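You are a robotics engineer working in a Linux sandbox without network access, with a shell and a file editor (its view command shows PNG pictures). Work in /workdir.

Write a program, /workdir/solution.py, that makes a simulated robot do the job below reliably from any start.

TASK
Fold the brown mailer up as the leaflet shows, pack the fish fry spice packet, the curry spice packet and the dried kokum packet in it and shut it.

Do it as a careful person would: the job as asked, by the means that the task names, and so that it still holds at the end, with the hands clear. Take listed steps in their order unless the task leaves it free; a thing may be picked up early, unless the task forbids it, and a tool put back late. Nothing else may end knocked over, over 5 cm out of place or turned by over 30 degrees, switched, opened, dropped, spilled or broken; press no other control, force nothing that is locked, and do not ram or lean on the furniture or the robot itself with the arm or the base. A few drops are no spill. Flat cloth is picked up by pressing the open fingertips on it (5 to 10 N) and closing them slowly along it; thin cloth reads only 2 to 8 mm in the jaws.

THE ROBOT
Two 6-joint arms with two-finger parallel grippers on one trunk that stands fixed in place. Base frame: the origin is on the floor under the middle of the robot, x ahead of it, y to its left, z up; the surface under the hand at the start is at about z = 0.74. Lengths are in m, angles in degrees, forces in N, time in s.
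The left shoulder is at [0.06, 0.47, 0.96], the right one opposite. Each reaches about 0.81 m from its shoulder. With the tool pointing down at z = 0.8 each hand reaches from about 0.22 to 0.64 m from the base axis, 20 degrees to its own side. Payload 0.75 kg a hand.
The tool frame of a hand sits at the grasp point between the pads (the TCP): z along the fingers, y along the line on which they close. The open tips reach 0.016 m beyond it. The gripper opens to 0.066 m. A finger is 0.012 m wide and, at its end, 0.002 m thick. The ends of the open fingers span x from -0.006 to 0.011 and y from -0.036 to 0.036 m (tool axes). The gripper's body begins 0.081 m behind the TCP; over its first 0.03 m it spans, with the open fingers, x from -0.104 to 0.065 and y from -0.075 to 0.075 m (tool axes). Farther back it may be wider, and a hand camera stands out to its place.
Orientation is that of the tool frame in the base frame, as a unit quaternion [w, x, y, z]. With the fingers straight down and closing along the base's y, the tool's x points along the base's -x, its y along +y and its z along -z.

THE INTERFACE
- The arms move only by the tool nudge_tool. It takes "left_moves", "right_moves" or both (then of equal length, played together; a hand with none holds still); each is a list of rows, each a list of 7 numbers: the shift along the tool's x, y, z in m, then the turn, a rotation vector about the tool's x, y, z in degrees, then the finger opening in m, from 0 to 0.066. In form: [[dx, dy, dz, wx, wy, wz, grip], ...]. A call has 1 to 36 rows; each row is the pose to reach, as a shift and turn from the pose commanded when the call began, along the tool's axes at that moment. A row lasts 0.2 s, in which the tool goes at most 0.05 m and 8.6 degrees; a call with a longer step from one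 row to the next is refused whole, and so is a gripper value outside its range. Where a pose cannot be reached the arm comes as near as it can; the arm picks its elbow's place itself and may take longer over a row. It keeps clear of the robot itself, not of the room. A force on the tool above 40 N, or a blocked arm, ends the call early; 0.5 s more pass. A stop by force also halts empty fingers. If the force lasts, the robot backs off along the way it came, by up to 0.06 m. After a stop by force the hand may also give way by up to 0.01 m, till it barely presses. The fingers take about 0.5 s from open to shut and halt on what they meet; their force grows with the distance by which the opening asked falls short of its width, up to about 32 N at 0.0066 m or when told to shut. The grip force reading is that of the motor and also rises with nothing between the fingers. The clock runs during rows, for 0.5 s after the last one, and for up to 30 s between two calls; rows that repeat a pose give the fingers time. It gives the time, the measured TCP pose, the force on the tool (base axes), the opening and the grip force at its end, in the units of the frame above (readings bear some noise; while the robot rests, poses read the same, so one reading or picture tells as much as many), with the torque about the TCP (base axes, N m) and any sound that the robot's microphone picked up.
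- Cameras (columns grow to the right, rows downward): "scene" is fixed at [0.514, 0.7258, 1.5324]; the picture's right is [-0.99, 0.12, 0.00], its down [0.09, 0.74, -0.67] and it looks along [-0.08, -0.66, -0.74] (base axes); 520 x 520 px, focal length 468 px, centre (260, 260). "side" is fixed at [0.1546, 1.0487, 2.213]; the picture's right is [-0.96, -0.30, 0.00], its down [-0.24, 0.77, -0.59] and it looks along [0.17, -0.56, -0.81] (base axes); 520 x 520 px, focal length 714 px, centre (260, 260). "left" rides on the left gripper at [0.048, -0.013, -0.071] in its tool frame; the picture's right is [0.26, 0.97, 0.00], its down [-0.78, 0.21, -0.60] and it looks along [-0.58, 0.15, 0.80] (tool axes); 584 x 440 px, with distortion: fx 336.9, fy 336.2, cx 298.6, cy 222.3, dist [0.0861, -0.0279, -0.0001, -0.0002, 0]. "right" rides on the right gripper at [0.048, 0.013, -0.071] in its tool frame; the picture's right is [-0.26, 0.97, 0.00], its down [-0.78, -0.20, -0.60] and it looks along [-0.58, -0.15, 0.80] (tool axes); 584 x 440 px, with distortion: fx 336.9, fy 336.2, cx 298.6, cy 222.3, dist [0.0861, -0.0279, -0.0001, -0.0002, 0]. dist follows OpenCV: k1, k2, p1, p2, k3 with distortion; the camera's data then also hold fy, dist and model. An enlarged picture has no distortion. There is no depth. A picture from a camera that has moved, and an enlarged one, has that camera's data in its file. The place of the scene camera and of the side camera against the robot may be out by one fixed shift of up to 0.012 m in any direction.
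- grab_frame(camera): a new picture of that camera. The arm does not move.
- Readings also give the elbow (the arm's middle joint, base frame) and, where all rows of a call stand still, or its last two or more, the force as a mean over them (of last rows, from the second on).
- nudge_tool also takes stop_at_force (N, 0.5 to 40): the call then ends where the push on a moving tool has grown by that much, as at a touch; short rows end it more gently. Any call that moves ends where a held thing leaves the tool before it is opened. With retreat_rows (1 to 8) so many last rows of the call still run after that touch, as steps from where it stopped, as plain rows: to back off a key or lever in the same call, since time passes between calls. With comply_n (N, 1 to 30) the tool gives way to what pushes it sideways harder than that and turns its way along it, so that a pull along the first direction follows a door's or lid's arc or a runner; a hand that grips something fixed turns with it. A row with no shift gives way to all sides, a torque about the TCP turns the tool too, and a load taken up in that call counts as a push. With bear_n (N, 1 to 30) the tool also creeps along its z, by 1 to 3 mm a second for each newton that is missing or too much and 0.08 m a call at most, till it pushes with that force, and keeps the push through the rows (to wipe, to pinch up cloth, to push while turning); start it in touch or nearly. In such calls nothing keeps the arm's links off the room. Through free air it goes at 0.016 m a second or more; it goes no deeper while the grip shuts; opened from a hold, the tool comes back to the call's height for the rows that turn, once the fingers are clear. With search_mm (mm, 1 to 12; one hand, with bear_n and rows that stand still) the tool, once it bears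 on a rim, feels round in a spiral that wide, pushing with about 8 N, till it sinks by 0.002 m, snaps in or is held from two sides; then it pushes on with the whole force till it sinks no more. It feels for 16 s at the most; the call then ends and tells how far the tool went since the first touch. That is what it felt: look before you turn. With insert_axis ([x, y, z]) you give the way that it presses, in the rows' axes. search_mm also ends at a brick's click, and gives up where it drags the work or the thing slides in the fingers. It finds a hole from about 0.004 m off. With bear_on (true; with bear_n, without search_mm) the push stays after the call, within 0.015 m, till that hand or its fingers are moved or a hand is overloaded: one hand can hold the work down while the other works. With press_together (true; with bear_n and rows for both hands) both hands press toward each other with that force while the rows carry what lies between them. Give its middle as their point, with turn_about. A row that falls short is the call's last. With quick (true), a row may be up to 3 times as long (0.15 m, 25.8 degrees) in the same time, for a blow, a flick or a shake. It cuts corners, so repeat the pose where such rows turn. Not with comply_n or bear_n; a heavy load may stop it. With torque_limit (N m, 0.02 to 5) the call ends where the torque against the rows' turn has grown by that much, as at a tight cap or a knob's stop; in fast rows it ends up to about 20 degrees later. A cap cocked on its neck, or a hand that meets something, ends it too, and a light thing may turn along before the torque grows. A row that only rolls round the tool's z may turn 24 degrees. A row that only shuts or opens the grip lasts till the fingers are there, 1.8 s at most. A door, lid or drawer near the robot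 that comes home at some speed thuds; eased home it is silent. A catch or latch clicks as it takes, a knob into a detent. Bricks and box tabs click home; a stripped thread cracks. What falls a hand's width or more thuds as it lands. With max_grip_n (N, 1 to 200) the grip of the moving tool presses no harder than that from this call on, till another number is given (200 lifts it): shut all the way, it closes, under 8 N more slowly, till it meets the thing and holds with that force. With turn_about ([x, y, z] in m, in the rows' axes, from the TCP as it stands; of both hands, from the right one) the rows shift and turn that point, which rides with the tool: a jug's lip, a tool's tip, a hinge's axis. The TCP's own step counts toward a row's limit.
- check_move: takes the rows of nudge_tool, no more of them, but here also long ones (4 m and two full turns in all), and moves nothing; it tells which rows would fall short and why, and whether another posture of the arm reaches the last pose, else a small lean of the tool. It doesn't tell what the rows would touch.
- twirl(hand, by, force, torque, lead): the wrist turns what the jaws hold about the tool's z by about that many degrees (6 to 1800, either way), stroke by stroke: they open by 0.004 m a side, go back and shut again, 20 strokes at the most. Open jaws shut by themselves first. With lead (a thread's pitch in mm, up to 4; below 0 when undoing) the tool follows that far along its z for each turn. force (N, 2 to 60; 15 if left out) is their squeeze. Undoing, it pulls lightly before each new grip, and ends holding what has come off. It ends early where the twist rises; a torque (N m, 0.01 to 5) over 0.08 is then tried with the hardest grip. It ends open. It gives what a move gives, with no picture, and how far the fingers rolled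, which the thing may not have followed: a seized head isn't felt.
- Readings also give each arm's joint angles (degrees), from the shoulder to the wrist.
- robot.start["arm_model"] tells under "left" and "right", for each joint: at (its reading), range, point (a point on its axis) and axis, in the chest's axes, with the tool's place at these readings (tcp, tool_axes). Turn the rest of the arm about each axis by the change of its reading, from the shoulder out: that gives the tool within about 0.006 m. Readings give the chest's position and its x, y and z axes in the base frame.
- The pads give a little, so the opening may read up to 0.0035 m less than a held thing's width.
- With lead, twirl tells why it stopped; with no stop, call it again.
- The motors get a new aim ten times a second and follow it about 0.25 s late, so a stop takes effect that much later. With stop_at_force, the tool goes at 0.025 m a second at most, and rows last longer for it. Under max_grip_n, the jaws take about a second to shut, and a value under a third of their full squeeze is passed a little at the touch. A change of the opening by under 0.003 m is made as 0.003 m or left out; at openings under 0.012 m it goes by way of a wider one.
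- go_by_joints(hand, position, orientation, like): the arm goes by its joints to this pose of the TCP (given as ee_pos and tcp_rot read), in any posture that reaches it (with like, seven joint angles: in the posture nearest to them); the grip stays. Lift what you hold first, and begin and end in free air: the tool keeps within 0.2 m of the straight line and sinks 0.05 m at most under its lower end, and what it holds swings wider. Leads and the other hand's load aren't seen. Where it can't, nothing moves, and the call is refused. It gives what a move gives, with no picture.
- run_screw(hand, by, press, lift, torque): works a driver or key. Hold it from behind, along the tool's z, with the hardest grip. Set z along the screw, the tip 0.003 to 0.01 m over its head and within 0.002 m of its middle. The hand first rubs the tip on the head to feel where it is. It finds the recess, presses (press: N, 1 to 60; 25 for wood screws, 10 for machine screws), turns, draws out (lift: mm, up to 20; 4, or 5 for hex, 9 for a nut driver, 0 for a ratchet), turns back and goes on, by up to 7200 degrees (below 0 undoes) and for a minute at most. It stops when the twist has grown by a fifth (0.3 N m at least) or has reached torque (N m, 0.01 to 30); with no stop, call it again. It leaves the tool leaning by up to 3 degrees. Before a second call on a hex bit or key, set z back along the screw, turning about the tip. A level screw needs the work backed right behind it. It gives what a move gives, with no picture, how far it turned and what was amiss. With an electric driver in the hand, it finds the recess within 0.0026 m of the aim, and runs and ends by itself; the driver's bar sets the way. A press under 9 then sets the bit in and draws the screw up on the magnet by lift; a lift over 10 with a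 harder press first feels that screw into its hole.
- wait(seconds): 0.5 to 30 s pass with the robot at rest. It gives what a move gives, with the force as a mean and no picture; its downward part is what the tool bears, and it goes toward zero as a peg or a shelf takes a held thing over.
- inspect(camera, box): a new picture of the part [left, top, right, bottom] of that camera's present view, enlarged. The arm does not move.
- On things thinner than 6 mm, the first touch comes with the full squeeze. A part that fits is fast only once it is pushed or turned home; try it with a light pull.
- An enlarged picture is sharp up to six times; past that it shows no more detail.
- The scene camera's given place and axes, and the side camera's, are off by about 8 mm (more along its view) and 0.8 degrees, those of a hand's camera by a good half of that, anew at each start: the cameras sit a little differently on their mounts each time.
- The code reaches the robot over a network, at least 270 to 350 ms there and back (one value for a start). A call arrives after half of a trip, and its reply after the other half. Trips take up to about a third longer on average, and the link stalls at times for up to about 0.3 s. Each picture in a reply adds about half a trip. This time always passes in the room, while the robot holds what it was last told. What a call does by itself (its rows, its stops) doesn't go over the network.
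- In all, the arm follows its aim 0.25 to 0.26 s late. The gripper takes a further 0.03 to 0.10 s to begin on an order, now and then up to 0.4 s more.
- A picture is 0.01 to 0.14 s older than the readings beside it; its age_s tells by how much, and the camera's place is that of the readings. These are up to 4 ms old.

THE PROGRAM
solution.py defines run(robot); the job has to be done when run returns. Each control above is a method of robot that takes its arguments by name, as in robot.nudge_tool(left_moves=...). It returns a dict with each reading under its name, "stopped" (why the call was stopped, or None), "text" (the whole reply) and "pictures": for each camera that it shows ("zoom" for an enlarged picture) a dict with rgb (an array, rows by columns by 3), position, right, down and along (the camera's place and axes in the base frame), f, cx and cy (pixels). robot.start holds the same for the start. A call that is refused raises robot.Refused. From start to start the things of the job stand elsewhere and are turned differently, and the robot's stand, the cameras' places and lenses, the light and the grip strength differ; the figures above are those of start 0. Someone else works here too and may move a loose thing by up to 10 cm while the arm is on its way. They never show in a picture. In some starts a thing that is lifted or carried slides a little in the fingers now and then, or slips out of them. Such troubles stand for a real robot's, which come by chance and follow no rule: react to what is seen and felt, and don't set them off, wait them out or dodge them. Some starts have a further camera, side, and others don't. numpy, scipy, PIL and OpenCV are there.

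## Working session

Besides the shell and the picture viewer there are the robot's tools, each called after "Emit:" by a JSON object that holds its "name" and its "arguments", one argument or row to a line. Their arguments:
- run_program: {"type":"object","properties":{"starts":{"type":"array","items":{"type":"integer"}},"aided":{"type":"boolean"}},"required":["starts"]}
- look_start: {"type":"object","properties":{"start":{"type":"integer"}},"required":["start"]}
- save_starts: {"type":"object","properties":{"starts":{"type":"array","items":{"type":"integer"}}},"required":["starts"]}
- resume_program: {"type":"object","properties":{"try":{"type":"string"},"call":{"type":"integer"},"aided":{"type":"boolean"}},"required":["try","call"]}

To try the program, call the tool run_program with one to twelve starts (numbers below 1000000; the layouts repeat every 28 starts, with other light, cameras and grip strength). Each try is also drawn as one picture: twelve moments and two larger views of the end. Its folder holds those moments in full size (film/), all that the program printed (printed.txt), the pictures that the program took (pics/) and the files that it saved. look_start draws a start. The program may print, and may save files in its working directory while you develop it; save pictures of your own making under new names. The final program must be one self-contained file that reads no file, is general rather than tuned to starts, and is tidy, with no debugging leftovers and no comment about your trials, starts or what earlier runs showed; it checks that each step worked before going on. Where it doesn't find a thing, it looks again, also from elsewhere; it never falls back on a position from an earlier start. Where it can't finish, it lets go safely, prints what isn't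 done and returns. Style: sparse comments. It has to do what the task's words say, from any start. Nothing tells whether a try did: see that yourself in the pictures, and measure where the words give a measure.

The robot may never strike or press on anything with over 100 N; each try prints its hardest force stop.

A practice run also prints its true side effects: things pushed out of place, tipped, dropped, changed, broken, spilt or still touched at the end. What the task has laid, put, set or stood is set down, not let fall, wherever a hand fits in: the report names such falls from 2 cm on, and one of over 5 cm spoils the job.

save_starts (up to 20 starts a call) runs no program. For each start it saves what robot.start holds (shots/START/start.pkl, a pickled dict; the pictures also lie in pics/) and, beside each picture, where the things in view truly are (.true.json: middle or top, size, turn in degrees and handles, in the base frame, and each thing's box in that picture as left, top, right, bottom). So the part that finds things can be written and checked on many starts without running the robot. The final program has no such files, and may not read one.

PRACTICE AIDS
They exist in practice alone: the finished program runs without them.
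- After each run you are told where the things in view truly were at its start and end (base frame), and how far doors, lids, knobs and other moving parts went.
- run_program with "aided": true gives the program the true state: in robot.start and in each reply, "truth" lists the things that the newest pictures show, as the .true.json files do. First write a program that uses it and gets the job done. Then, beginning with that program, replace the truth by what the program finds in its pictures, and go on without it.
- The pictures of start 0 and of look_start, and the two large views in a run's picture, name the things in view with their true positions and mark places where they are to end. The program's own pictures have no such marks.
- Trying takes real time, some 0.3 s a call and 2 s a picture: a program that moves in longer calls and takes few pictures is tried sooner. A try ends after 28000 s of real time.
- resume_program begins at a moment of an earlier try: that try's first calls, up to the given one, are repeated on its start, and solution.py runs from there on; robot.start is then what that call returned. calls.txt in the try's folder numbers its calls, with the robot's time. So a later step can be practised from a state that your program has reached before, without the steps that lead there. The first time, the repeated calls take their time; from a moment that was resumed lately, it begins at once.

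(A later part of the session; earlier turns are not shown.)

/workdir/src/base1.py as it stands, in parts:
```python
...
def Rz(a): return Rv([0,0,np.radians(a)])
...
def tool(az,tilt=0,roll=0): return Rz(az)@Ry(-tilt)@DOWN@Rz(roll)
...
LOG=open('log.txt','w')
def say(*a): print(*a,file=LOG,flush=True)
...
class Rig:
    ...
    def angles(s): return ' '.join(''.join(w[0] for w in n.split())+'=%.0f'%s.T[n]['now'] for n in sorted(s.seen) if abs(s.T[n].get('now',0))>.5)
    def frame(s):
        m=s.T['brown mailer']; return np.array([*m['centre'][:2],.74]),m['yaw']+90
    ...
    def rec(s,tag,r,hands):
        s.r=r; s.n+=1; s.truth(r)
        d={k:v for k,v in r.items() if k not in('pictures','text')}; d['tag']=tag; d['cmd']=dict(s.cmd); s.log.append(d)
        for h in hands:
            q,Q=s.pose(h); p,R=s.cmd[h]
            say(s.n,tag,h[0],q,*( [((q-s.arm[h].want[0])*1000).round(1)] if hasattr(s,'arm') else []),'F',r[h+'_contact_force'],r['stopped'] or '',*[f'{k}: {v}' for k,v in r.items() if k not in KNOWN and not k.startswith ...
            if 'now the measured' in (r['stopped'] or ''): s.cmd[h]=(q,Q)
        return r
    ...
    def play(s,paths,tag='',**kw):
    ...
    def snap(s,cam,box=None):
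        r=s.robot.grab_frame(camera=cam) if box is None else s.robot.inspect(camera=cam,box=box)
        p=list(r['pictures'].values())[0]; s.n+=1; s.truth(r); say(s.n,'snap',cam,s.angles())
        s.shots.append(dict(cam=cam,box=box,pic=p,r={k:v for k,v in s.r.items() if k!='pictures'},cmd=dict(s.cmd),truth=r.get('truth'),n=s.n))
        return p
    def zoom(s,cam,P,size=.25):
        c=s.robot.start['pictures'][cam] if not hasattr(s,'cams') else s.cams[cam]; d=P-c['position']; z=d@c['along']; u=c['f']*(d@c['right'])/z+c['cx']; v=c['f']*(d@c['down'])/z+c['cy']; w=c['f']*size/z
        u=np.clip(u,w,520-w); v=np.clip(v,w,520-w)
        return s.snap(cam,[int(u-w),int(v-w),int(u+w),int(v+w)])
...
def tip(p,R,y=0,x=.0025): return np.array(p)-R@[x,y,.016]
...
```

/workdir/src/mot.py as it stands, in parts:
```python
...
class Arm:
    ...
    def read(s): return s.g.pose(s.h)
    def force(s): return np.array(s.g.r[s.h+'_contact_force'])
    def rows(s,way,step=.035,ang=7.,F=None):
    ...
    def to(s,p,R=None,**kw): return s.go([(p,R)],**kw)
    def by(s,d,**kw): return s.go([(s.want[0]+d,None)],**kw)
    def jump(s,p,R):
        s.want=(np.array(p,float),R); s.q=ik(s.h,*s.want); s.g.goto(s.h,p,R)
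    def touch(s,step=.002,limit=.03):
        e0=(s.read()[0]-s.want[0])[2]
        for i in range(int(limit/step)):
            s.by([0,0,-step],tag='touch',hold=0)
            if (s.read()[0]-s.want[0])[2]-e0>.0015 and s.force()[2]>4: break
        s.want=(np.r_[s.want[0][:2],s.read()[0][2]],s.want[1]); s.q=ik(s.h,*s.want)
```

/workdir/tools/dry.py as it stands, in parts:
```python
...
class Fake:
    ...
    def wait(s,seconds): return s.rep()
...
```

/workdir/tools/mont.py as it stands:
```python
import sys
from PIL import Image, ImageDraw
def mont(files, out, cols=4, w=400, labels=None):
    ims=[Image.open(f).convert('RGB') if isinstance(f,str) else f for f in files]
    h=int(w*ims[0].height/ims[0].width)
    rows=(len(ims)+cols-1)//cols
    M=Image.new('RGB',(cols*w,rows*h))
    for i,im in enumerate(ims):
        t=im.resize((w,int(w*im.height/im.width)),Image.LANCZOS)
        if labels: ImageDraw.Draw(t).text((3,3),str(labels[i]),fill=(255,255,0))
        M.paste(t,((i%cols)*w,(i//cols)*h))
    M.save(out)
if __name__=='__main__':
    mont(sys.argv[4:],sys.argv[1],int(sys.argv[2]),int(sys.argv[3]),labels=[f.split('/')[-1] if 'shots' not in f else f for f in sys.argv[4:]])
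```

```bash
cd /workdir; ls; ls src tools runs; cat mk.sh; cat src/kin0.py src/mot.py src/base1.py
```

```text
lg
mk.sh
pics
runs
shots
solution.py
src
start0
tools
view
runs:
003_start10
004_start11
005_start11
006_start11
007_start11
007_start3
008_start11
009_start11
010_start11
011_start11
012_start11

src:
base0.py
base1.py
e1.py
e2.py
kin0.py
mot.py

tools:
b.py
dry.py
mont.py
plot.py
sv.py
top.py
#!/bin/bash
(sed -n '1,/^def tool/p' src/base1.py; cat src/kin0.py; sed '1,/^def tool/d' src/base1.py; cat "$@") > solution.py; python3 -c "import ast;ast.parse(open('solution.py').read())"
SIDE={'left':1,'right':-1}
L1,A1,L2,L3=0.30594,np.radians(11.31),0.3,0.1996
def shoulder(h): return np.array([.06,.47*SIDE[h],.96])
def fk(h,q):
    s=SIDE[h]
    B=Rz(-s*q[0]); U=B@Ry(q[1]); e=shoulder(h)+U@np.array([.06,0,.3])
    F=U@Ry(q[2]); w=e+F@np.array([0,0,L2])
    T=F@Rz(-s*q[3])@Ry(q[4])@Rz(-s*q[5])
    return w+T[:,2]*L3,T,e,w
def ik(h,p,R,flip=False):
    s=SIDE[h]; d=p-R[:,2]*L3-shoulder(h); az=np.degrees(np.arctan2(d[1],d[0])); D=np.linalg.norm(d)
    if D>L1+L2-1e-4: return None
    up=np.arctan2(np.hypot(d[0],d[1]),d[2])
    q2=np.degrees(up-np.arccos((L1*L1+D*D-L2*L2)/(2*L1*D))-A1)
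    f=np.degrees(up+np.arccos((L2*L2+D*D-L1*L1)/(2*L2*D)))
    a,b,c=Rot.from_matrix((Rz(az)@Ry(f)).T@R).as_euler('ZYZ',degrees=True)
    if flip: a,b,c=(a%360)-180,-b,(c%360)-180
    q=np.array([-s*az,q2,f-q2,-s*a,b,-s*c])
    return q if np.all(q>[-172,-100,5,-172,-102,-172]) and np.all(q<[172,68,175,172,123,172]) else None
def joints(r,h): return np.array(r[h+'_joint angles'])[[0,1,3,4,5,6]]
def jac(h,q):
    p,R=fk(h,q)[:2]; J=np.zeros((6,6))
    for i in range(6):
        a,B=fk(h,q+np.eye(6)[i]*.01)[:2]; J[:,i]=np.r_[a-p,rv(B@R.T)]/np.radians(.01)
    return J
STIFF=np.array([1.1,5.5,4.3,1.,1.,.2])
def droop(h,q):
    p,R,e,w=fk(h,q); rad=lambda x:np.hypot(*(x-shoulder(h))[:2])
    g1=.4*rad(e)+.4*rad(w)+.2*rad(p); g2=.7*rad(w)+.3*rad(p)-rad(e)
    J=jac(h,q)
    return np.array([0,3.35*g1,1.35*g2,-1.5*J[2,3],-J[2,4],0]),np.array([.15,.05+2*g1,.43,.18,.2,.18]),J
class Arm:
    def __init__(s,g,h):
        s.g=g; s.h=h; s.way=np.zeros(6); s.bias=np.zeros(6); s.F=np.zeros(3); s.want=g.pose(h); s.q=ik(h,*s.want); s.flip=False; g.arm={**getattr(g,'arm',{}),h:s}
    def read(s): return s.g.pose(s.h)
    def force(s): return np.array(s.g.r[s.h+'_contact_force'])
    def rows(s,way,step=.035,ang=7.,F=None):
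        P=[s.want]
        for p,R in way: P+=between(P[-1],(np.array(p,float),P[-1][1] if R is None else R),step,ang)
        P=P[1:]; out=[s.g.cmd[s.h]]; F0=s.F; s.F=s.F if F is None else np.array(F,float)
        for i,(p,R) in enumerate(P):
            q=ik(s.h,p,R,s.flip)
            if q is None: raise Exception(f'{s.h} cannot reach {p}')
            s.way=np.clip(s.way+(q-s.q)/.1,-1,1); s.q=q
            sag,fr,J=droop(s.h,q)
            f=F0+(s.F-F0)*(i+1)/len(P)
            out+=between(out[-1],fk(s.h,q-sag+fr*s.way+s.bias+J[:3].T@f/STIFF)[:2],.049,8.5)
        s.want=P[-1]
        return out[1:]
    def go(s,way,grip=None,hold=1,step=.035,ang=7.,F=None,tag='',**kw):
        if grip is not None: s.g.grip[s.h]=grip
        P=s.rows(way,step,ang,F)
        r=s.g.play({s.h:P+[P[-1]]*hold},tag,**kw)
        return r
    def to(s,p,R=None,**kw): return s.go([(p,R)],**kw)
    def by(s,d,**kw): return s.go([(s.want[0]+d,None)],**kw)
    def jump(s,p,R):
        s.want=(np.array(p,float),R); s.q=ik(s.h,*s.want); s.g.goto(s.h,p,R)
    def touch(s,step=.002,limit=.03):
        e0=(s.read()[0]-s.want[0])[2]
        for i in range(int(limit/step)):
            s.by([0,0,-step],tag='touch',hold=0)
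            if (s.read()[0]-s.want[0])[2]-e0>.0015 and s.force()[2]>4: break
        s.want=(np.r_[s.want[0][:2],s.read()[0][2]],s.want[1]); s.q=ik(s.h,*s.want)
import numpy as np, cv2, pickle, time
from scipy.spatial.transform import Rotation as Rot
np.set_printoptions(precision=4,suppress=True,linewidth=200)
def quatR(q): return Rot.from_quat([q[1],q[2],q[3],q[0]]).as_matrix()
def Rquat(R): x,y,z,w=Rot.from_matrix(R).as_quat(); return [float(w),float(x),float(y),float(z)]
def rv(R): return Rot.from_matrix(R).as_rotvec()
def Rv(v): return Rot.from_rotvec(v).as_matrix()
def Rz(a): return Rv([0,0,np.radians(a)])
def Ry(a): return Rv([0,np.radians(a),0])
def Rx(a): return Rv([np.radians(a),0,0])
DOWN=np.diag([-1.,1,-1])
def tool(az,tilt=0,roll=0): return Rz(az)@Ry(-tilt)@DOWN@Rz(roll)
KNOWN={'stopped','text','clock','chest position','chest axes','pictures','truth','stops so far'}
LOG=open('log.txt','w')
def say(*a): print(*a,file=LOG,flush=True)
def between(a,b,step=.04,ang=8.):
    (p0,R0),(p1,R1)=a,b; w=rv(R0.T@R1)
    n=int(max(1,np.ceil(np.linalg.norm(p1-p0)/step),np.ceil(np.degrees(np.linalg.norm(w))/ang)))
    return [(p0+(p1-p0)*i/n,R0@Rv(w*i/n)) for i in range(1,n+1)]
class Rig:
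    def __init__(s,robot):
        s.robot=robot; s.r=robot.start; s.log=[]; s.shots=[]; s.n=0; s.T={}
        s.cmd={h:s.pose(h) for h in SIDE}
        s.grip={h:min(.066,s.r[h+'_width']) for h in SIDE}
        s.truth(s.r)
    def truth(s,r):
        s.seen=[]
        for t in r.get('truth') or []: s.T[t['name'].replace('brown mailer ','')]=t; s.seen.append(t['name'].replace('brown mailer ',''))
    def angles(s): return ' '.join(''.join(w[0] for w in n.split())+'=%.0f'%s.T[n]['now'] for n in sorted(s.seen) if abs(s.T[n].get('now',0))>.5)
    def frame(s):
        m=s.T['brown mailer']; return np.array([*m['centre'][:2],.74]),m['yaw']+90
    def pose(s,h): return np.array(s.r[h+'_ee_pos']),quatR(s.r[h+'_tcp_rot'])
    def rec(s,tag,r,hands):
        s.r=r; s.n+=1; s.truth(r)
        d={k:v for k,v in r.items() if k not in('pictures','text')}; d['tag']=tag; d['cmd']=dict(s.cmd); s.log.append(d)
        for h in hands:
            q,Q=s.pose(h); p,R=s.cmd[h]
            say(s.n,tag,h[0],q,*( [((q-s.arm[h].want[0])*1000).round(1)] if hasattr(s,'arm') else []),'F',r[h+'_contact_force'],r['stopped'] or '',*[f'{k}: {v}' for k,v in r.items() if k not in KNOWN and not k.startswith(('left_','right_','left joints','right joints'))],'|',s.T.get('brown mailer',{}).get('centre',''),s.T.get('brown mailer',{}).get('yaw',''),s.angles())
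            if 'now the measured' in (r['stopped'] or ''): s.cmd[h]=(q,Q)
        return r
    def goto(s,h,p,R):
        q=ik(h,np.array(p,float),R)
        r=s.robot.go_by_joints(hand=h,position=[float(x) for x in p],orientation=Rquat(R),like=[float(x) for x in np.insert(q,2,0)])
        s.cmd[h]=(np.array(p,float),R); return s.rec('goto',r,[h])
    def play(s,paths,tag='',**kw):
        n=max(map(len,paths.values()))
        for i in range(0,n,36):
            m={}
            for h,P in paths.items():
                p0,R0=s.cmd[h]; P=(P+[P[-1]]*(n-len(P)))[i:i+36]
                m[h+'_moves']=[[float(x) for x in (*(R0.T@(p-p0)),*np.degrees(rv(R0.T@R)),s.grip[h])] for p,R in P]
                s.cmd[h]=P[-1]
            r=s.rec(tag,s.robot.nudge_tool(**m,**kw),list(paths))
            if r['stopped']: break
        return r
    def path(s,h,way,step=.04,ang=8.):
        P=[s.cmd[h]]
        for p,R in way: P+=between(P[-1],(np.array(p,float),R),step,ang)
        return P[1:]
    def move(s,h,p,R=None,grip=None,step=.04,ang=8.,hold=0,tag='',**kw):
        if grip is not None: s.grip[h]=grip
        P=s.path(h,[(p,s.cmd[h][1] if R is None else R)],step,ang)
        return s.play({h:P+[P[-1]]*hold},tag,**kw)
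    def settle(s,h,p,R,n=2):
        for i in range(n):
            q,Q=s.pose(h); c,C=s.cmd[h]
            if np.linalg.norm(q-p)<.001: break
            s.move(h,c+p-q,R@Q.T@C,tag='settle')
    def snap(s,cam,box=None):
        r=s.robot.grab_frame(camera=cam) if box is None else s.robot.inspect(camera=cam,box=box)
        p=list(r['pictures'].values())[0]; s.n+=1; s.truth(r); say(s.n,'snap',cam,s.angles())
        s.shots.append(dict(cam=cam,box=box,pic=p,r={k:v for k,v in s.r.items() if k!='pictures'},cmd=dict(s.cmd),truth=r.get('truth'),n=s.n))
        return p
    def zoom(s,cam,P,size=.25):
        c=s.robot.start['pictures'][cam] if not hasattr(s,'cams') else s.cams[cam]; d=P-c['position']; z=d@c['along']; u=c['f']*(d@c['right'])/z+c['cx']; v=c['f']*(d@c['down'])/z+c['cy']; w=c['f']*size/z
        u=np.clip(u,w,520-w); v=np.clip(v,w,520-w)
        return s.snap(cam,[int(u-w),int(v-w),int(u+w),int(v+w)])
    def check(s,h,way):
        p0,R0=s.cmd[h]; r=s.robot.check_move(**{h+'_moves':[[float(x) for x in (*(R0.T@(np.array(p)-p0)),*np.degrees(rv(R0.T@R)),s.grip[h])] for p,R in way]}); s.n+=1; say('check',r['text'][:260]); return r
    def dump(s): pickle.dump(s.shots,open('shots.pkl','wb')); pickle.dump(s.log,open('log.pkl','wb'))
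def tip(p,R,y=0,x=.0025): return np.array(p)-R@[x,y,.016]
def run(robot):
    g=Rig(robot)
    try: main(g)
    except Exception:
        import traceback; say(traceback.format_exc()[-600:]); print('FAILED')
    finally: g.dump()
```

```bash
cd /workdir; cat src/e1.py; cat tools/dry.py tools/sv.py lg; ls start0 start0/pics; cat runs/012_start11/log.txt | head -60
```

```text
def main(g):
    L,Rr=Arm(g,'left'),Arm(g,'right')
    c,yaw=g.frame(); M=Rz(yaw); W=lambda x,y,z: c+M@[x,y,z]
    RH=tool(75,35,0)
    Rr.jump(tip(W(0,-.07,.06),RH),RH)
    Rr.to(tip(W(0,-.07,.015),RH),grip=0,hold=2)
    Rr.touch(); Rr.by([0,0,0],F=[0,0,-14])
    RS=tool(yaw,20,90)
    fy=.034*np.sign(-RS[2,1]); say(fy,ik('left',W(-.1,.07,.03),RS))
    L.jump([.3,.25,.9],tool(-45))
    for R in (tool(0),tool(90),tool(0,30,90)):
        g.check('left',[([.35,.25,.78],R)]+[([x,.25,.78],R) for x in np.arange(.34,.1,-.01)])
    g.check('left',[([.1,.2,1],tool(-60))]+[([.1,.2,z],tool(-60)) for z in np.arange(.99,.8,-.01)])
    for R in (tool(0),tool(-90,30),tool(-4,20,90)):
        g.check('left',[([.33,.25,.78],R)]+[([.33,y,.78],R) for y in np.arange(.24,-.05,-.01)])
    L.to(tip(W(-.135,.07,.06),RS,fy),RS)
    L.to(tip(W(-.135,.07,.012),RS,fy))
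    box=[110,70,240,170] if fy<0 else [370,130,500,230]
    L.touch(); g.snap('left',box)
    for i in range(9):
        L.by(M@[.002,0,0],tag='in')
        if (L.want[0]-L.read()[0])@M[:,0]>.003: break
    g.snap('left',box)
    p0=L.read()[0]; L.want=(p0,RS); r=.075
    for a in np.arange(4,70,4):
        t=np.radians(a)
        L.go([(p0+M@[-r*(np.cos(t)-1),0,r*np.sin(t)],None)],F=M@[4*np.cos(t),0,-4*np.sin(t)],tag='arc',hold=0)
        if a in (4,12,20,32,44,60): g.snap('left',box)
        if a>10 and g.T['front wall']['now']<a/3: break
    L.by(M@[-.0,0,.02],F=[0,0,0]); L.by(M@[-.03,0,.02]); g.snap('left')
    for i in range(2): g.rec('wait',g.robot.wait(seconds=5),['left'])
import sys,pickle,json,glob,os,runpy,numpy as np
sys.path.insert(0,'/workdir/tools')
from b import *
class Fake:
    class Refused(Exception): pass
    def __init__(s,n):
        s.start=pickle.load(open(f'/workdir/shots/{n}/start.pkl','rb')); T={}
        for f in glob.glob(f'/workdir/shots/{n}/pics/*.true.json'):
            for t in json.load(open(f))['things']: T[t['name']]=t
        for t in T.values():
            if 'now' in t: t['now']=50.
        s.start['truth']=list(T.values()); s.c={h:(np.array(s.start[h+'_ee_pos']),quatR(s.start[h+'_tcp_rot'])) for h in SIDE}; s.w={h:.066 for h in SIDE}; s.n=0
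    def rep(s):
        r=dict(s.start); s.n+=1
        for h,(p,R) in s.c.items():
            low=min((p+R@[0,y*(s.w[h]/2+.001),.016])[2] for y in(1,-1)); d=max(0,.745-low)
            x,y,z,w=Rot.from_matrix(R).as_quat()
            r[h+'_ee_pos']=list(p+[0,0,d]); r[h+'_tcp_rot']=[w,x,y,z]; r[h+'_contact_force']=[0,0,round(d*2000,1)]; r[h+'_width']=s.w[h]
            q=ik(h,p,R)
            if q is not None: r[h+'_joint angles']=list(np.insert(q,2,0))
        return r
    def nudge_tool(s,left_moves=None,right_moves=None,**k):
        for h,m in(('left',left_moves),('right',right_moves)):
            if m:
                m=np.array(m); assert len(m)<=36; d=np.diff(np.r_[np.zeros((1,7)),m],axis=0)
                if not k.get('quick'): assert np.linalg.norm(d[:,:3],axis=1).max()<=.05
                p,R=s.c[h]; s.c[h]=(p+R@m[-1,:3],R@Rv(np.radians(m[-1,3:6]))); s.w[h]=m[-1,6]
        return s.rep()
    def go_by_joints(s,hand,position,orientation,like=None): s.c[hand]=(np.array(position),quatR(orientation)); return s.rep()
    def check_move(s,**k): return {'text':''}
    def wait(s,seconds): return s.rep()
    def grab_frame(s,camera): return {'pictures':{camera:s.start['pictures'][camera]},'truth':s.start['truth']}
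    def inspect(s,camera,box): return s.grab_frame(camera)
os.makedirs('/tmp/dry',exist_ok=True); os.chdir('/tmp/dry')
f=Fake(int(sys.argv[1])); runpy.run_path('/workdir/solution.py')['run'](f); print('dry ok',f.n)
import pickle,sys,glob; sys.path.insert(0,'/workdir/tools')
from mont import mont
from PIL import Image
d=sorted(glob.glob('/workdir/runs/*'))[-1] if sys.argv[1]=='l' else glob.glob('/workdir/runs/%03d_*'%int(sys.argv[1]))[0]
S=pickle.load(open(d+'/shots.pkl','rb'))
cols=int(sys.argv[2]); w=int(sys.argv[3])
if len(sys.argv)>4: S=eval(sys.argv[4])
ims=[]
for s in S:
    im=Image.fromarray(s['pic']['rgb']); k=min(584/im.width,500/im.height); im=im.resize((int(im.width*k),int(im.height*k))); B=Image.new('RGB',(584,500)); B.paste(im); ims.append(B)
mont(ims,'/workdir/view/m1.png',cols,w,[f"{s['n']} {s['cam']}" for s in S])
#!/bin/bash
d=$(ls -d /workdir/runs/* | tail -1); [ -n "$2" ] && d=$(ls -d /workdir/runs/$2* | tail -1)
tail -n +${1:-1} $d/log.txt | sed 's/  */ /g; s/\[ /[/g; s/ \]/]/g; s/\b0\./\./g' | cut -c1-300
start0:
pics

start0/pics:
000_left.json
000_left.png
000_right.json
000_right.png
000_scene.json
000_scene.png
000_side.json
000_side.png
1 goto r [ 0.3317 -0.0415  0.8074] [-3.6 -5.8 -7.1] F [-1.9, -3.1, 1.0]  | [0.342, 0.041, 0.741] -94.0 
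2  r [ 0.3357 -0.0384  0.7702] [ 0.4 -2.7  0.7] F [-1.0, -2.2, 2.3]  | [0.342, 0.041, 0.741] -94.0 
3 touch r [ 0.3357 -0.0383  0.7677] [ 0.4 -2.6  0.2] F [-1.1, -1.2, 2.2]  | [0.342, 0.041, 0.741] -94.0 
4 touch r [ 0.3362 -0.0377  0.7664] [ 0.9 -2.   0.9] F [-1.9, -1.6, 2.2]  | [0.342, 0.041, 0.741] -94.0 
5 touch r [ 0.3357 -0.0375  0.7639] [ 0.4 -1.8  0.4] F [-1.3, -2.3, 2.5]  | [0.342, 0.041, 0.741] -94.0 
6 touch r [ 0.3358 -0.0377  0.762 ] [ 0.5 -2.   0.5] F [-1.5, -2.3, 2.5]  | [0.342, 0.041, 0.741] -94.0 
7 touch r [ 0.3358 -0.0375  0.7605] [ 0.5 -1.8  1. ] F [-0.9, -2.8, 2.6]  | [0.342, 0.041, 0.741] -94.0 
8 touch r [ 0.3369 -0.036   0.7602] [ 1.6 -0.3  2.7] F [-1.6, -2.8, 3.8]  | [0.343, 0.042, 0.741] -94.0 
9 touch r [ 0.3375 -0.0349  0.7601] [2.2 0.8 4.6] F [-2.9, -3.5, 7.5]  | [0.343, 0.043, 0.741] -94.0 
10  r [ 0.3375 -0.0351  0.7599] [ 2.2  0.6 -0.2] F [1.7, 3.2, 12.1]  | [0.343, 0.043, 0.741] -94.0 
-0.034 [ 71.0893  27.1122 116.7003 -35.1539  33.1722   6.3009]
11 goto l [0.2979 0.251  0.893 ] [-2.1  1.  -7. ] F [2.0, -2.2, -0.8]  | [0.343, 0.043, 0.741] -94.0 
check left hand would fall short: row 16, 17, 18, 19, 20, 21, 22, 23, 24, 25 (row 16: the arm would meet the robot's body; short by 0.006 m and 0.0 degrees; no clear posture reaches the last pose from here)
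check left hand would fall short: row 13, 14, 15, 16, 17, 18, 19, 20, 21, 22, 23, 24, 25 (row 13: the arm would meet the robot's body; short by 0.008 m and 0.0 degrees; no clear posture reaches the last pose from here)
check left hand would fall short: row 8, 9, 10, 11, 12, 13, 14, 15, 16, 17, 18, 19, 20, 21, 22, 23, 24, 25 (row 8: the arm would meet the robot's body; short by 0.012 m and 0.0 degrees; no clear posture reaches the last pose from here)
check left hand would fall short: row 17, 18, 19, 20 (row 17: the arm would meet the robot's body; short by 0.012 m and 0.0 degrees; no clear posture reaches the last pose from here)
check left hand would fall short: row 24, 25, 26, 27, 28, 29, 30 (row 24: the arm would meet the other arm; short by 0.012 m and 0.0 degrees; no clear posture reaches the last pose from here; it does with the tool turned by [-30.0, 0.0, 0.0] degrees about the base a
check every row is in reach
check left hand would fall short: row 26, 27, 28, 29, 30 (row 26: the arm would meet the other arm; short by 0.008 m and 0.0 degrees; no clear posture reaches the last pose from here; it does with the tool turned by [-1.0, -15.0, 0.0] degrees about the base axes)
19  l [0.2402 0.1148 0.8269] [ 1.7 -1.1  0.2] F [-0.7, 2.2, 1.3]  | [0.343, 0.043, 0.741] -94.0 
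20  l [0.2406 0.1132 0.8234] [ 2.1 -2.7 44.7] F [-1.0, 0.8, 1.1]  left hand out of reach, approached as far as the arm can: row 1 (row 1: the arm would meet the robot's body; short by 0.023 m and 1.0 degrees) | [0.343, 0.043, 0.741] -94.0 
21 touch l [0.2406 0.1132 0.8232] [ 2.1 -2.7 46.5] F [0.3, 0.4, 1.2]  | [0.343, 0.043, 0.741] -94.0 
22 touch l [0.2405 0.1133 0.8231] [ 2.  -2.6 48.4] F [-0.4, 0.3, 1.3]  | [0.343, 0.043, 0.741] -94.0 
23 touch l [0.2404 0.1133 0.823 ] [ 1.9 -2.6 50.3] F [-0.6, 0.9, 0.4]  | [0.343, 0.043, 0.741] -94.0 
24 touch l [0.2404 0.1134 0.8229] [ 1.9 -2.5 52.2] F [0.4, 0.7, 1.1]  | [0.343, 0.043, 0.741] -94.0 
25 touch l [0.2405 0.1134 0.8228] [ 2.  -2.5 54.1] F [0.2, 1.2, 0.1]  | [0.343, 0.043, 0.741] -94.0 
26 touch l [0.2404 0.1134 0.8226] [ 1.9 -2.5 55.9] F [-0.7, 1.0, 1.5]  | [0.343, 0.043, 0.741] -94.0 
27 touch l [0.2404 0.1135 0.8226] [ 1.9 -2.4 57.9] F [-0.6, 0.7, 1.1]  | [0.343, 0.043, 0.741] -94.0 
28 touch l [0.2403 0.1135 0.8225] [ 1.8 -2.4 59.8] F [-0.5, 0.2, 0.5]  | [0.343, 0.043, 0.741] -94.0 
29 touch l [0.2403 0.1135 0.8224] [ 1.8 -2.4 61.7] F [-0.4, 1.1, 1.1]  | [0.343, 0.043, 0.741] -94.0 
30 touch l [0.2403 0.1136 0.8223] [ 1.8 -2.3 63.6] F [0.0, 0.9, 1.2]  | [0.343, 0.043, 0.741] -94.0 
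31 touch l [0.24   0.1137 0.8223] [ 1.5 -2.2 65.6] F [-0.2, 0.4, 1.1]  | [0.343, 0.043, 0.741] -94.0 
32 touch l [0.24   0.1137 0.8222] [ 1.5 -2.2 67.5] F [0.0, 0.5, 1.4]  | [0.343, 0.043, 0.741] -94.0 
33 touch l [0.24   0.1137 0.8221] [ 1.5 -2.2 69.4] F [-0.2, 0.7, 1.5]  | [0.343, 0.043, 0.741] -94.0 
34 touch l [0.24   0.1137 0.8221] [ 1.5 -2.2 71.4] F [-0.2, 1.0, 1.1]  | [0.343, 0.043, 0.741] -94.0 
35 touch l [0.2399 0.1137 0.822 ] [ 1.4 -2.2 73.3] F [-0.7, 1.0, 1.1]  | [0.343, 0.043, 0.741] -94.0 
36 snap left 
37 in l [0.2436 0.1161 0.8855] [ 3.2  0.3 63.5] F [0.2, 0.1, -1.2]  | [0.343, 0.043, 0.741] -94.0 
38 in l [0.2451 0.1155 0.887 ] [ 2.7 -0.1 65. ] F [0.3, -0.7, -1.9]  | [0.343, 0.043, 0.741] -94.0 
39 in l [0.2468 0.115  0.8883] [ 2.4 -0.5 66.3] F [0.2, -0.5, -2.7]  | [0.343, 0.043, 0.741] -94.0 
40 in l [0.2488 0.1157 0.8885] [ 2.4  0.4 66.5] F [-0.3, 0.1, -1.5]  | [0.343, 0.043, 0.741] -94.0 
41 in l [0.2505 0.1156 0.8893] [ 2.1  0.4 67.3] F [0.6, 1.4, -1.0]  | [0.343, 0.043, 0.741] -94.0 
42 in l [0.2512 0.1158 0.8896] [ 0.8  0.7 67.6] F [0.0, 0.5, -0.6]  | [0.343, 0.043, 0.741] -94.0 
43 in l [0.2538 0.1153 0.8908] [ 1.4  0.4 68.8] F [-0.5, 1.5, 0.1]  | [0.343, 0.043, 0.741] -94.0 
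44 in l [0.255  0.1145 0.8921] [ 0.6 -0.3 70.1] F [0.1, 1.8, 0.4]  | [0.343, 0.043, 0.741] -94.0 
45 in l [0.2587 0.1144 0.8934] [ 2.3 -0.3 71.4] F [-0.9, 1.9, -0.3]  | [0.343, 0.043, 0.741] -94.0 
46 snap left 
47 arc l [0.27   0.1163 0.972 ] [11.1  1.9 73.4] F [1.3, -0.6, -1.0]  | [0.343, 0.043, 0.741] -94.0 
48 snap left 
49 arc l [0.2708 0.1164 0.9772] [11.4  2.1 73.4] F [0.3, -0.4, -2.1]  | [0.343, 0.043, 0.741] -94.0 
50 arc l [0.2717 0.1164 0.9821] [11.4  2.1 73.1] F [1.1, -0.8, -2.1]  | [0.343, 0.043, 0.741] -94.0 
51 snap left 
52  l [0.2651 0.1135 1.0021] [ 4.8 -0.8 73.1] F [1.1, -0.9, -1.9]  | [0.343, 0.043, 0.741] -94.0 
53  l [0.2307 0.1179 1.019 ] [ 0.3  1.5 70. ] F [0.7, -1.2, 0.3]  | [0.343, 0.043, 0.741] -94.0 
54 snap left 
55 wait l [0.2302 0.1182 1.0204] [-0.2  1.8 71.4] F [1.1, -1.3, 0.2]  | [0.343, 0.043, 0.741] -94.0 
56 wait l [0.2304 0.1186 1.0209] [-0.   2.2 71.9] F [1.5, -1.1, -0.8]  | [0.343, 0.043, 0.741] -94.0 
```

View /workdir/start0/pics/000_scene.png

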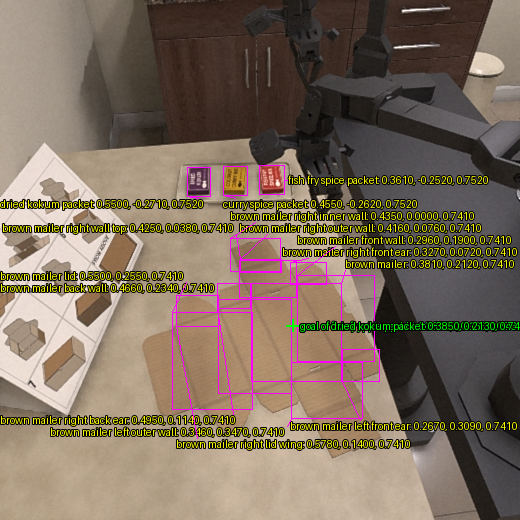

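View /workdir/start0/pics/000_side.png

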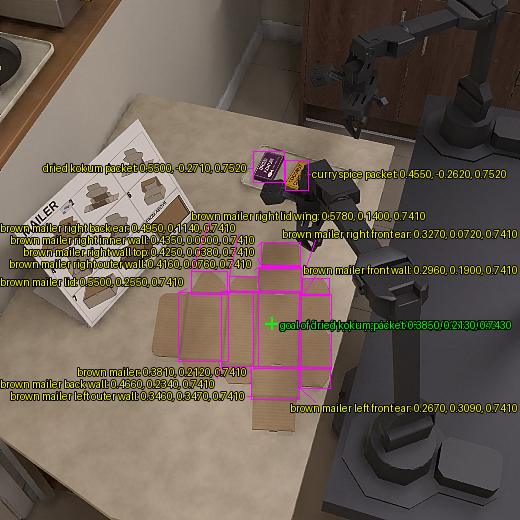

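```bash
cd /workdir; ls view pics runs/012_start11 runs/003_start10/*; python3 - <<'E'
import json,glob
T={}
for f in glob.glob('shots/11/pics/*.true.json'):
    for t in json.load(open(f))['things']: T[t['name']]=t
for t in T.values(): print({k:v for k,v in t.items() if k!='box'})
E
```

```text
runs/003_start10/calls.txt
runs/003_start10/film.png
runs/003_start10/printed.txt
runs/003_start10/solution.py

pics:

runs/003_start10/film:
00_0s.png
01_0s.png
02_0s.png
03_0s.png
04_0s.png
05_0s.png
06_3s.png
07_3s.png
08_3s.png
09_3s.png
10_3s.png
11_3s.png

runs/003_start10/pics:
000_left.json
000_left.png
000_right.json
000_right.png
000_scene.json
000_scene.png
000_side.json
000_side.png
001_zoom.json
001_zoom.png
002_zoom.json
002_zoom.png
003_zoom.json
003_zoom.png
004_zoom.json
004_zoom.png
005_zoom.json
005_zoom.png
006_zoom.json
006_zoom.png

runs/012_start11:
calls.txt
film
film.png
log.pkl
log.txt
pics
printed.txt
shots.pkl
solution.py

view:
m1.png
m2.png
{'name': 'brown mailer', 'centre': [0.342, 0.041, 0.741], 'size': [0.206, 0.103, 0.003], 'yaw': -94.0, 'tilt': 0, 'foot_top_z': [0.74, 0.743]}
{'name': 'fish fry spice packet', 'centre': [0.364, -0.317, 0.752], 'size': [0.1, 0.056, 0.016], 'yaw': -81.0, 'tilt': 0, 'foot_top_z': [0.744, 0.76]}
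{'name': 'brown mailer inside', 'top': [0.346, 0.041, 0.743], 'size': [0.162, 0.076], 'yaw': -94.0}
{'name': 'curry spice packet', 'centre': [0.459, -0.307, 0.752], 'size': [0.1, 0.056, 0.016], 'yaw': -88.0, 'tilt': 0, 'foot_top_z': [0.744, 0.76]}
{'name': 'dried kokum packet', 'centre': [0.553, -0.296, 0.752], 'size': [0.1, 0.056, 0.016], 'yaw': -82.0, 'tilt': 0, 'foot_top_z': [0.744, 0.76]}
{'name': 'narrow parcel tray', 'centre': [0.459, -0.307, 0.745], 'size': [0.16, 0.3, 0.011], 'yaw': -84.0, 'tilt': 0, 'foot_top_z': [0.74, 0.751]}
{'name': 'brown mailer right inner wall', 'centre': [0.325, -0.177, 0.741], 'handles': [[0.323, -0.206, 0.741]], 'moves': 'turns', 'axis': [-1.0, 0.08, 0.0], 'pivot': [0.328, -0.142, 0.741], 'now': 0.0, 'shut_open': [90.0, 0.0]}
{'name': 'brown mailer right wall top', 'centre': [0.328, -0.138, 0.741], 'moves': 'turns', 'axis': [-1.0, 0.08, 0.0], 'pivot': [0.328, -0.135, 0.741], 'now': 0.0, 'shut_open': [90.0, 0.0]}
{'name': 'brown mailer front wall', 'centre': [0.254, 0.048, 0.741], 'moves': 'turns', 'axis': [0.08, 1.0, 0.0], 'pivot': [0.29, 0.045, 0.741], 'now': -0.0, 'shut_open': [90.0, 0.0]}
{'name': 'brown mailer right front ear', 'centre': [0.246, -0.075, 0.741], 'handles': [[0.249, -0.092, 0.741]], 'moves': 'turns', 'axis': [-1.0, 0.08, 0.0], 'pivot': [0.246, -0.052, 0.741], 'now': -0.0, 'shut_open': [90.0, 0.0]}
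{'name': 'brown mailer right outer wall', 'centre': [0.331, -0.099, 0.741], 'moves': 'turns', 'axis': [-1.0, 0.08, 0.0], 'pivot': [0.334, -0.062, 0.741], 'now': -0.0, 'shut_open': [90.0, 0.0]}
{'name': 'brown mailer back wall', 'centre': [0.43, 0.034, 0.741], 'moves': 'turns', 'axis': [-0.08, -1.0, 0.0], 'pivot': [0.393, 0.037, 0.741], 'now': -0.0, 'shut_open': [90.0, 0.0]}
{'name': 'brown mailer left front ear', 'centre': [0.265, 0.17, 0.741], 'handles': [[0.27, 0.186, 0.741]], 'moves': 'turns', 'axis': [1.0, -0.08, 0.0], 'pivot': [0.261, 0.147, 0.741], 'now': -0.0, 'shut_open': [90.0, 0.0]}
{'name': 'brown mailer right back ear', 'centre': [0.419, -0.088, 0.741], 'handles': [[0.414, -0.104, 0.741]], 'moves': 'turns', 'axis': [-1.0, 0.08, 0.0], 'pivot': [0.423, -0.066, 0.741], 'now': 0.0, 'shut_open': [90.0, 0.0]}
{'name': 'brown mailer left outer wall', 'centre': [0.353, 0.18, 0.741], 'moves': 'turns', 'axis': [1.0, -0.08, 0.0], 'pivot': [0.35, 0.144, 0.741], 'now': -0.0, 'shut_open': [90.0, 0.0]}
{'name': 'brown mailer left back ear', 'centre': [0.438, 0.157, 0.741], 'handles': [[0.435, 0.174, 0.741]], 'moves': 'turns', 'axis': [1.0, -0.08, 0.0], 'pivot': [0.438, 0.134, 0.741], 'now': 0.0, 'shut_open': [90.0, 0.0]}
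```

```bash
cd /workdir; python3 - <<'E'
s=open('src/base1.py').read()
s=s.replace("def say(*a): print(*a,file=LOG,flush=True)","NOTE=open('notes.txt','w')\ndef say(*a): print(*a,file=LOG,flush=True)\ndef note(*a): say('##',*a); print(*a,file=NOTE,flush=True)")
s=s.replace("import traceback; say(traceback.format_exc()[-600:])","import traceback; note(traceback.format_exc()[-600:])")
s=s.replace("'=%.0f'%s.T[n]['now']","'=%.1f'%s.T[n]['now']")
open('src/base1.py','w').write(s)
E
cat > nt <<'E'
#!/bin/bash
for d in $(ls -d /workdir/runs/${1}* | tail -${2:-1}); do echo "== $(basename $d)"; sed 's/  */ /g; s/\[ /[/g; s/ \]/]/g; s/\b0\./\./g' $d/notes.txt | cut -c1-260; done
E
chmod +x nt
cat > src/e3.py <<'E'
def main(g):
    L,Rr=Arm(g,'left'),Arm(g,'right')
    def W(x,y,z):
        c,yaw=g.frame(); return c+Rz(yaw)@[x,y,z]
    def st(tag):
        c,yaw=g.frame(); t=Rz(-yaw)@(L.read()[0]+L.read()[1]@[0,0,.016]-c)
        note(g.n,tag,(t*1000).round(1),L.force(),'|',c[:2],yaw,g.angles())
    RH=tool(75,35,0)
    Rr.jump(tip(W(0,-.06,.06),RH),RH)
    Rr.to(tip(W(0,-.06,.015),RH),grip=0,hold=2)
    Rr.touch(); Rr.by([0,0,0],F=[0,0,-14])
    def lift(x,y,r,amax,n,push):
        yaw=g.frame()[1]; M=Rz(yaw); R=tool(yaw)
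        L.to(tip(W(x,y+.012,.08),R),R,grip=0,F=[0,0,0]); g.snap('left')
        L.to(tip(W(x,y+.012,.01),R)); L.touch(); st('touch')
        L.to(np.r_[tip(W(x,y+.002,0),R)[:2],L.want[0][2]],F=M@[0,-push,0],step=.004); st('pre')
        p0=L.read()[0]; L.want=(p0,R); P=[]
        for a in np.linspace(0,amax,n+1)[1:]:
            t=np.radians(a)
            P+=L.rows([(p0+M@[0,r*(np.cos(t)-1),r*np.sin(t)],None)],F=M@[0,-push*np.cos(t),-push*np.sin(t)])
        g.play({'left':P}); st(f'arc {amax}')
        L.by(M@[0,.012,.012],F=[0,0,0]); L.by([0,0,.03]); st('free')
        g.rec('wait',g.robot.wait(seconds=4),['left']); st('waited'); g.snap('left')
    L.jump([.38,.25,.9],tool(0))
    lift(.082,.148,.048,50,6,6)
    lift(-.082,.148,.048,30,4,8)
    lift(.182,.156,.0636,50,6,8)
    lift(.025,.2555,.085,45,6,8)
    g.zoom('side',W(0,.1,0))
E
./mk.sh src/mot.py src/e3.py; python3 tools/dry.py 11; cat /tmp/dry/notes.txt | tail -3
```

```text
dry ok 66
70 arc 45 [ 29.4 192.7  83.7] [0 0 0] | [0.342 0.041] -4.0 bw=50.0 fw=50.0 lbe=50.0 lfe=50.0 low=50.0 rbe=50.0 rfe=50.0 riw=50.0 row=50.0 rwt=50.0
72 free [ 35.8 220.4 127.8] [0 0 0] | [0.342 0.041] -4.0 bw=50.0 fw=50.0 lbe=50.0 lfe=50.0 low=50.0 rbe=50.0 rfe=50.0 riw=50.0 row=50.0 rwt=50.0
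73 waited [ 35.8 220.4 127.8] [0 0 0] | [0.342 0.041] -4.0 bw=50.0 fw=50.0 lbe=50.0 lfe=50.0 low=50.0 rbe=50.0 rfe=50.0 riw=50.0 row=50.0 rwt=50.0
```

Emit:
{"name": "run_program", "arguments": {
  "starts": [11],
  "aided": true
}}

```text
start 11: the program ran to its end; ended at 106 s after 73 calls; force stops 0; side effects: spice mailer is still touched; picture: runs/013_start11/film.png
truly, at the start (base frame, m): brown mailer middle [0.342, 0.041, 0.741], turned -94.0 degrees; fish fry spice packet middle [0.364, -0.317, 0.752], turned -81.0 degrees; brown mailer inside top [0.346, 0.041, 0.743], turned -94.0 degrees; curry spice packet middle [0.459, -0.307, 0.752], turned -88.0 degrees; dried kokum packet middle [0.553, -0.296, 0.752], turned -82.0 degrees; narrow parcel tray middle [0.459, -0.307, 0.745], turned -84.0 degrees; brown mailer right inner wall middle [0.325, -0.177, 0.741], turned to 0.0 degrees (shut 90.0, open 0.0); brown mailer right wall top middle [0.328, -0.138, 0.741], turned to 0.0 degrees (shut 90.0, open 0.0); brown mailer front wall middle [0.254, 0.048, 0.741], turned to -0.0 degrees (shut 90.0, open 0.0); brown mailer right front ear middle [0.246, -0.075, 0.741], turned to -0.0 degrees (shut 90.0, open 0.0); brown mailer right outer wall middle [0.331, -0.099, 0.741], turned to -0.0 degrees (shut 90.0, open 0.0); brown mailer back wall middle [0.43, 0.034, 0.741], turned to -0.0 degrees (shut 90.0, open 0.0); brown mailer left front ear middle [0.265, 0.17, 0.741], turned to -0.0 degrees (shut 90.0, open 0.0); brown mailer right back ear middle [0.419, -0.088, 0.741], turned to 0.0 degrees (shut 90.0, open 0.0); brown mailer left outer wall middle [0.353, 0.18, 0.741], turned to -0.0 degrees (shut 90.0, open 0.0);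 brown mailer left back ear middle [0.438, 0.157, 0.741], turned to 0.0 degrees (shut 90.0, open 0.0)
truly, at the end (base frame, m): brown mailer middle [0.348, 0.041, 0.741], turned -97.0 degrees; fish fry spice packet middle [0.364, -0.317, 0.752], turned -81.0 degrees; brown mailer inside top [0.352, 0.04, 0.743], turned -97.0 degrees; curry spice packet middle [0.459, -0.307, 0.752], turned -88.0 degrees; dried kokum packet middle [0.553, -0.296, 0.752], turned -82.0 degrees; brown mailer right outer wall middle [0.331, -0.098, 0.741], turned to 0.0 degrees (shut 90.0, open 0.0); brown mailer right back ear middle [0.419, -0.092, 0.742], turned to 0.0 degrees (shut 90.0, open 0.0); brown mailer right front ear middle [0.247, -0.07, 0.742], turned to 0.0 degrees (shut 90.0, open 0.0); brown mailer right wall top middle [0.326, -0.138, 0.742], turned to -0.0 degrees (shut 90.0, open 0.0); brown mailer back wall middle [0.435, 0.03, 0.741], turned to 0.0 degrees (shut 90.0, open 0.0); brown mailer front wall middle [0.261, 0.052, 0.742], turned to 0.1 degrees (shut 90.0, open 0.0); brown mailer left inner wall middle [0.375, 0.258, 0.742], turned to -0.4 degrees (shut 90.0, open 0.0); brown mailer left wall top middle [0.37, 0.219, 0.742], turned to -0.4 degrees (shut 90.0, open 0.0); brown mailer right inner wall middle [0.321, -0.176, 0.742], turned to -0.0 degrees (shut 90.0, open 0.0); brown mailer left outer wall middle [0.365, 0.18, 0.742], turned to 0.5 degrees (shut 90.0, open 0.0); brown mailer right lid wing middle [0.505, -0.099, 0.741], turned to 0.0 degrees (shut 90.0, open 0.0)
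truly, parts that move: brown mailer right inner wall turns from 90 (shut) to 0 (open) degrees: 0 at the start, 0 to 0 on the way, -0 at the end; brown mailer right wall top turns from 90 (shut) to 0 (open) degrees: 0 at the start, 0 to 0 on the way, -0 at the end; brown mailer front wall turns from 90 (shut) to 0 (open) degrees: -0 at the start, -0 to 0.1 on the way, 0.1 at the end; brown mailer right front ear turns from 90 (shut) to 0 (open) degrees: -0 at the start, -0 to -0 on the way, 0 at the end; brown mailer right outer wall turns from 90 (shut) to 0 (open) degrees: -0 at the start, -0 to 0.1 on the way, 0 at the end; brown mailer back wall turns from 90 (shut) to 0 (open) degrees: -0 at the start, -0 to -0 on the way, 0 at the end; brown mailer left front ear turns from 90 (shut) to 0 (open) degrees: -0 at the start, -0.1 to 29.3 on the way, 8.9 at the end; brown mailer right back ear turns from 90 (shut) to 0 (open) degrees: 0 at the start, 0 to 0 on the way, 0 at the end
```

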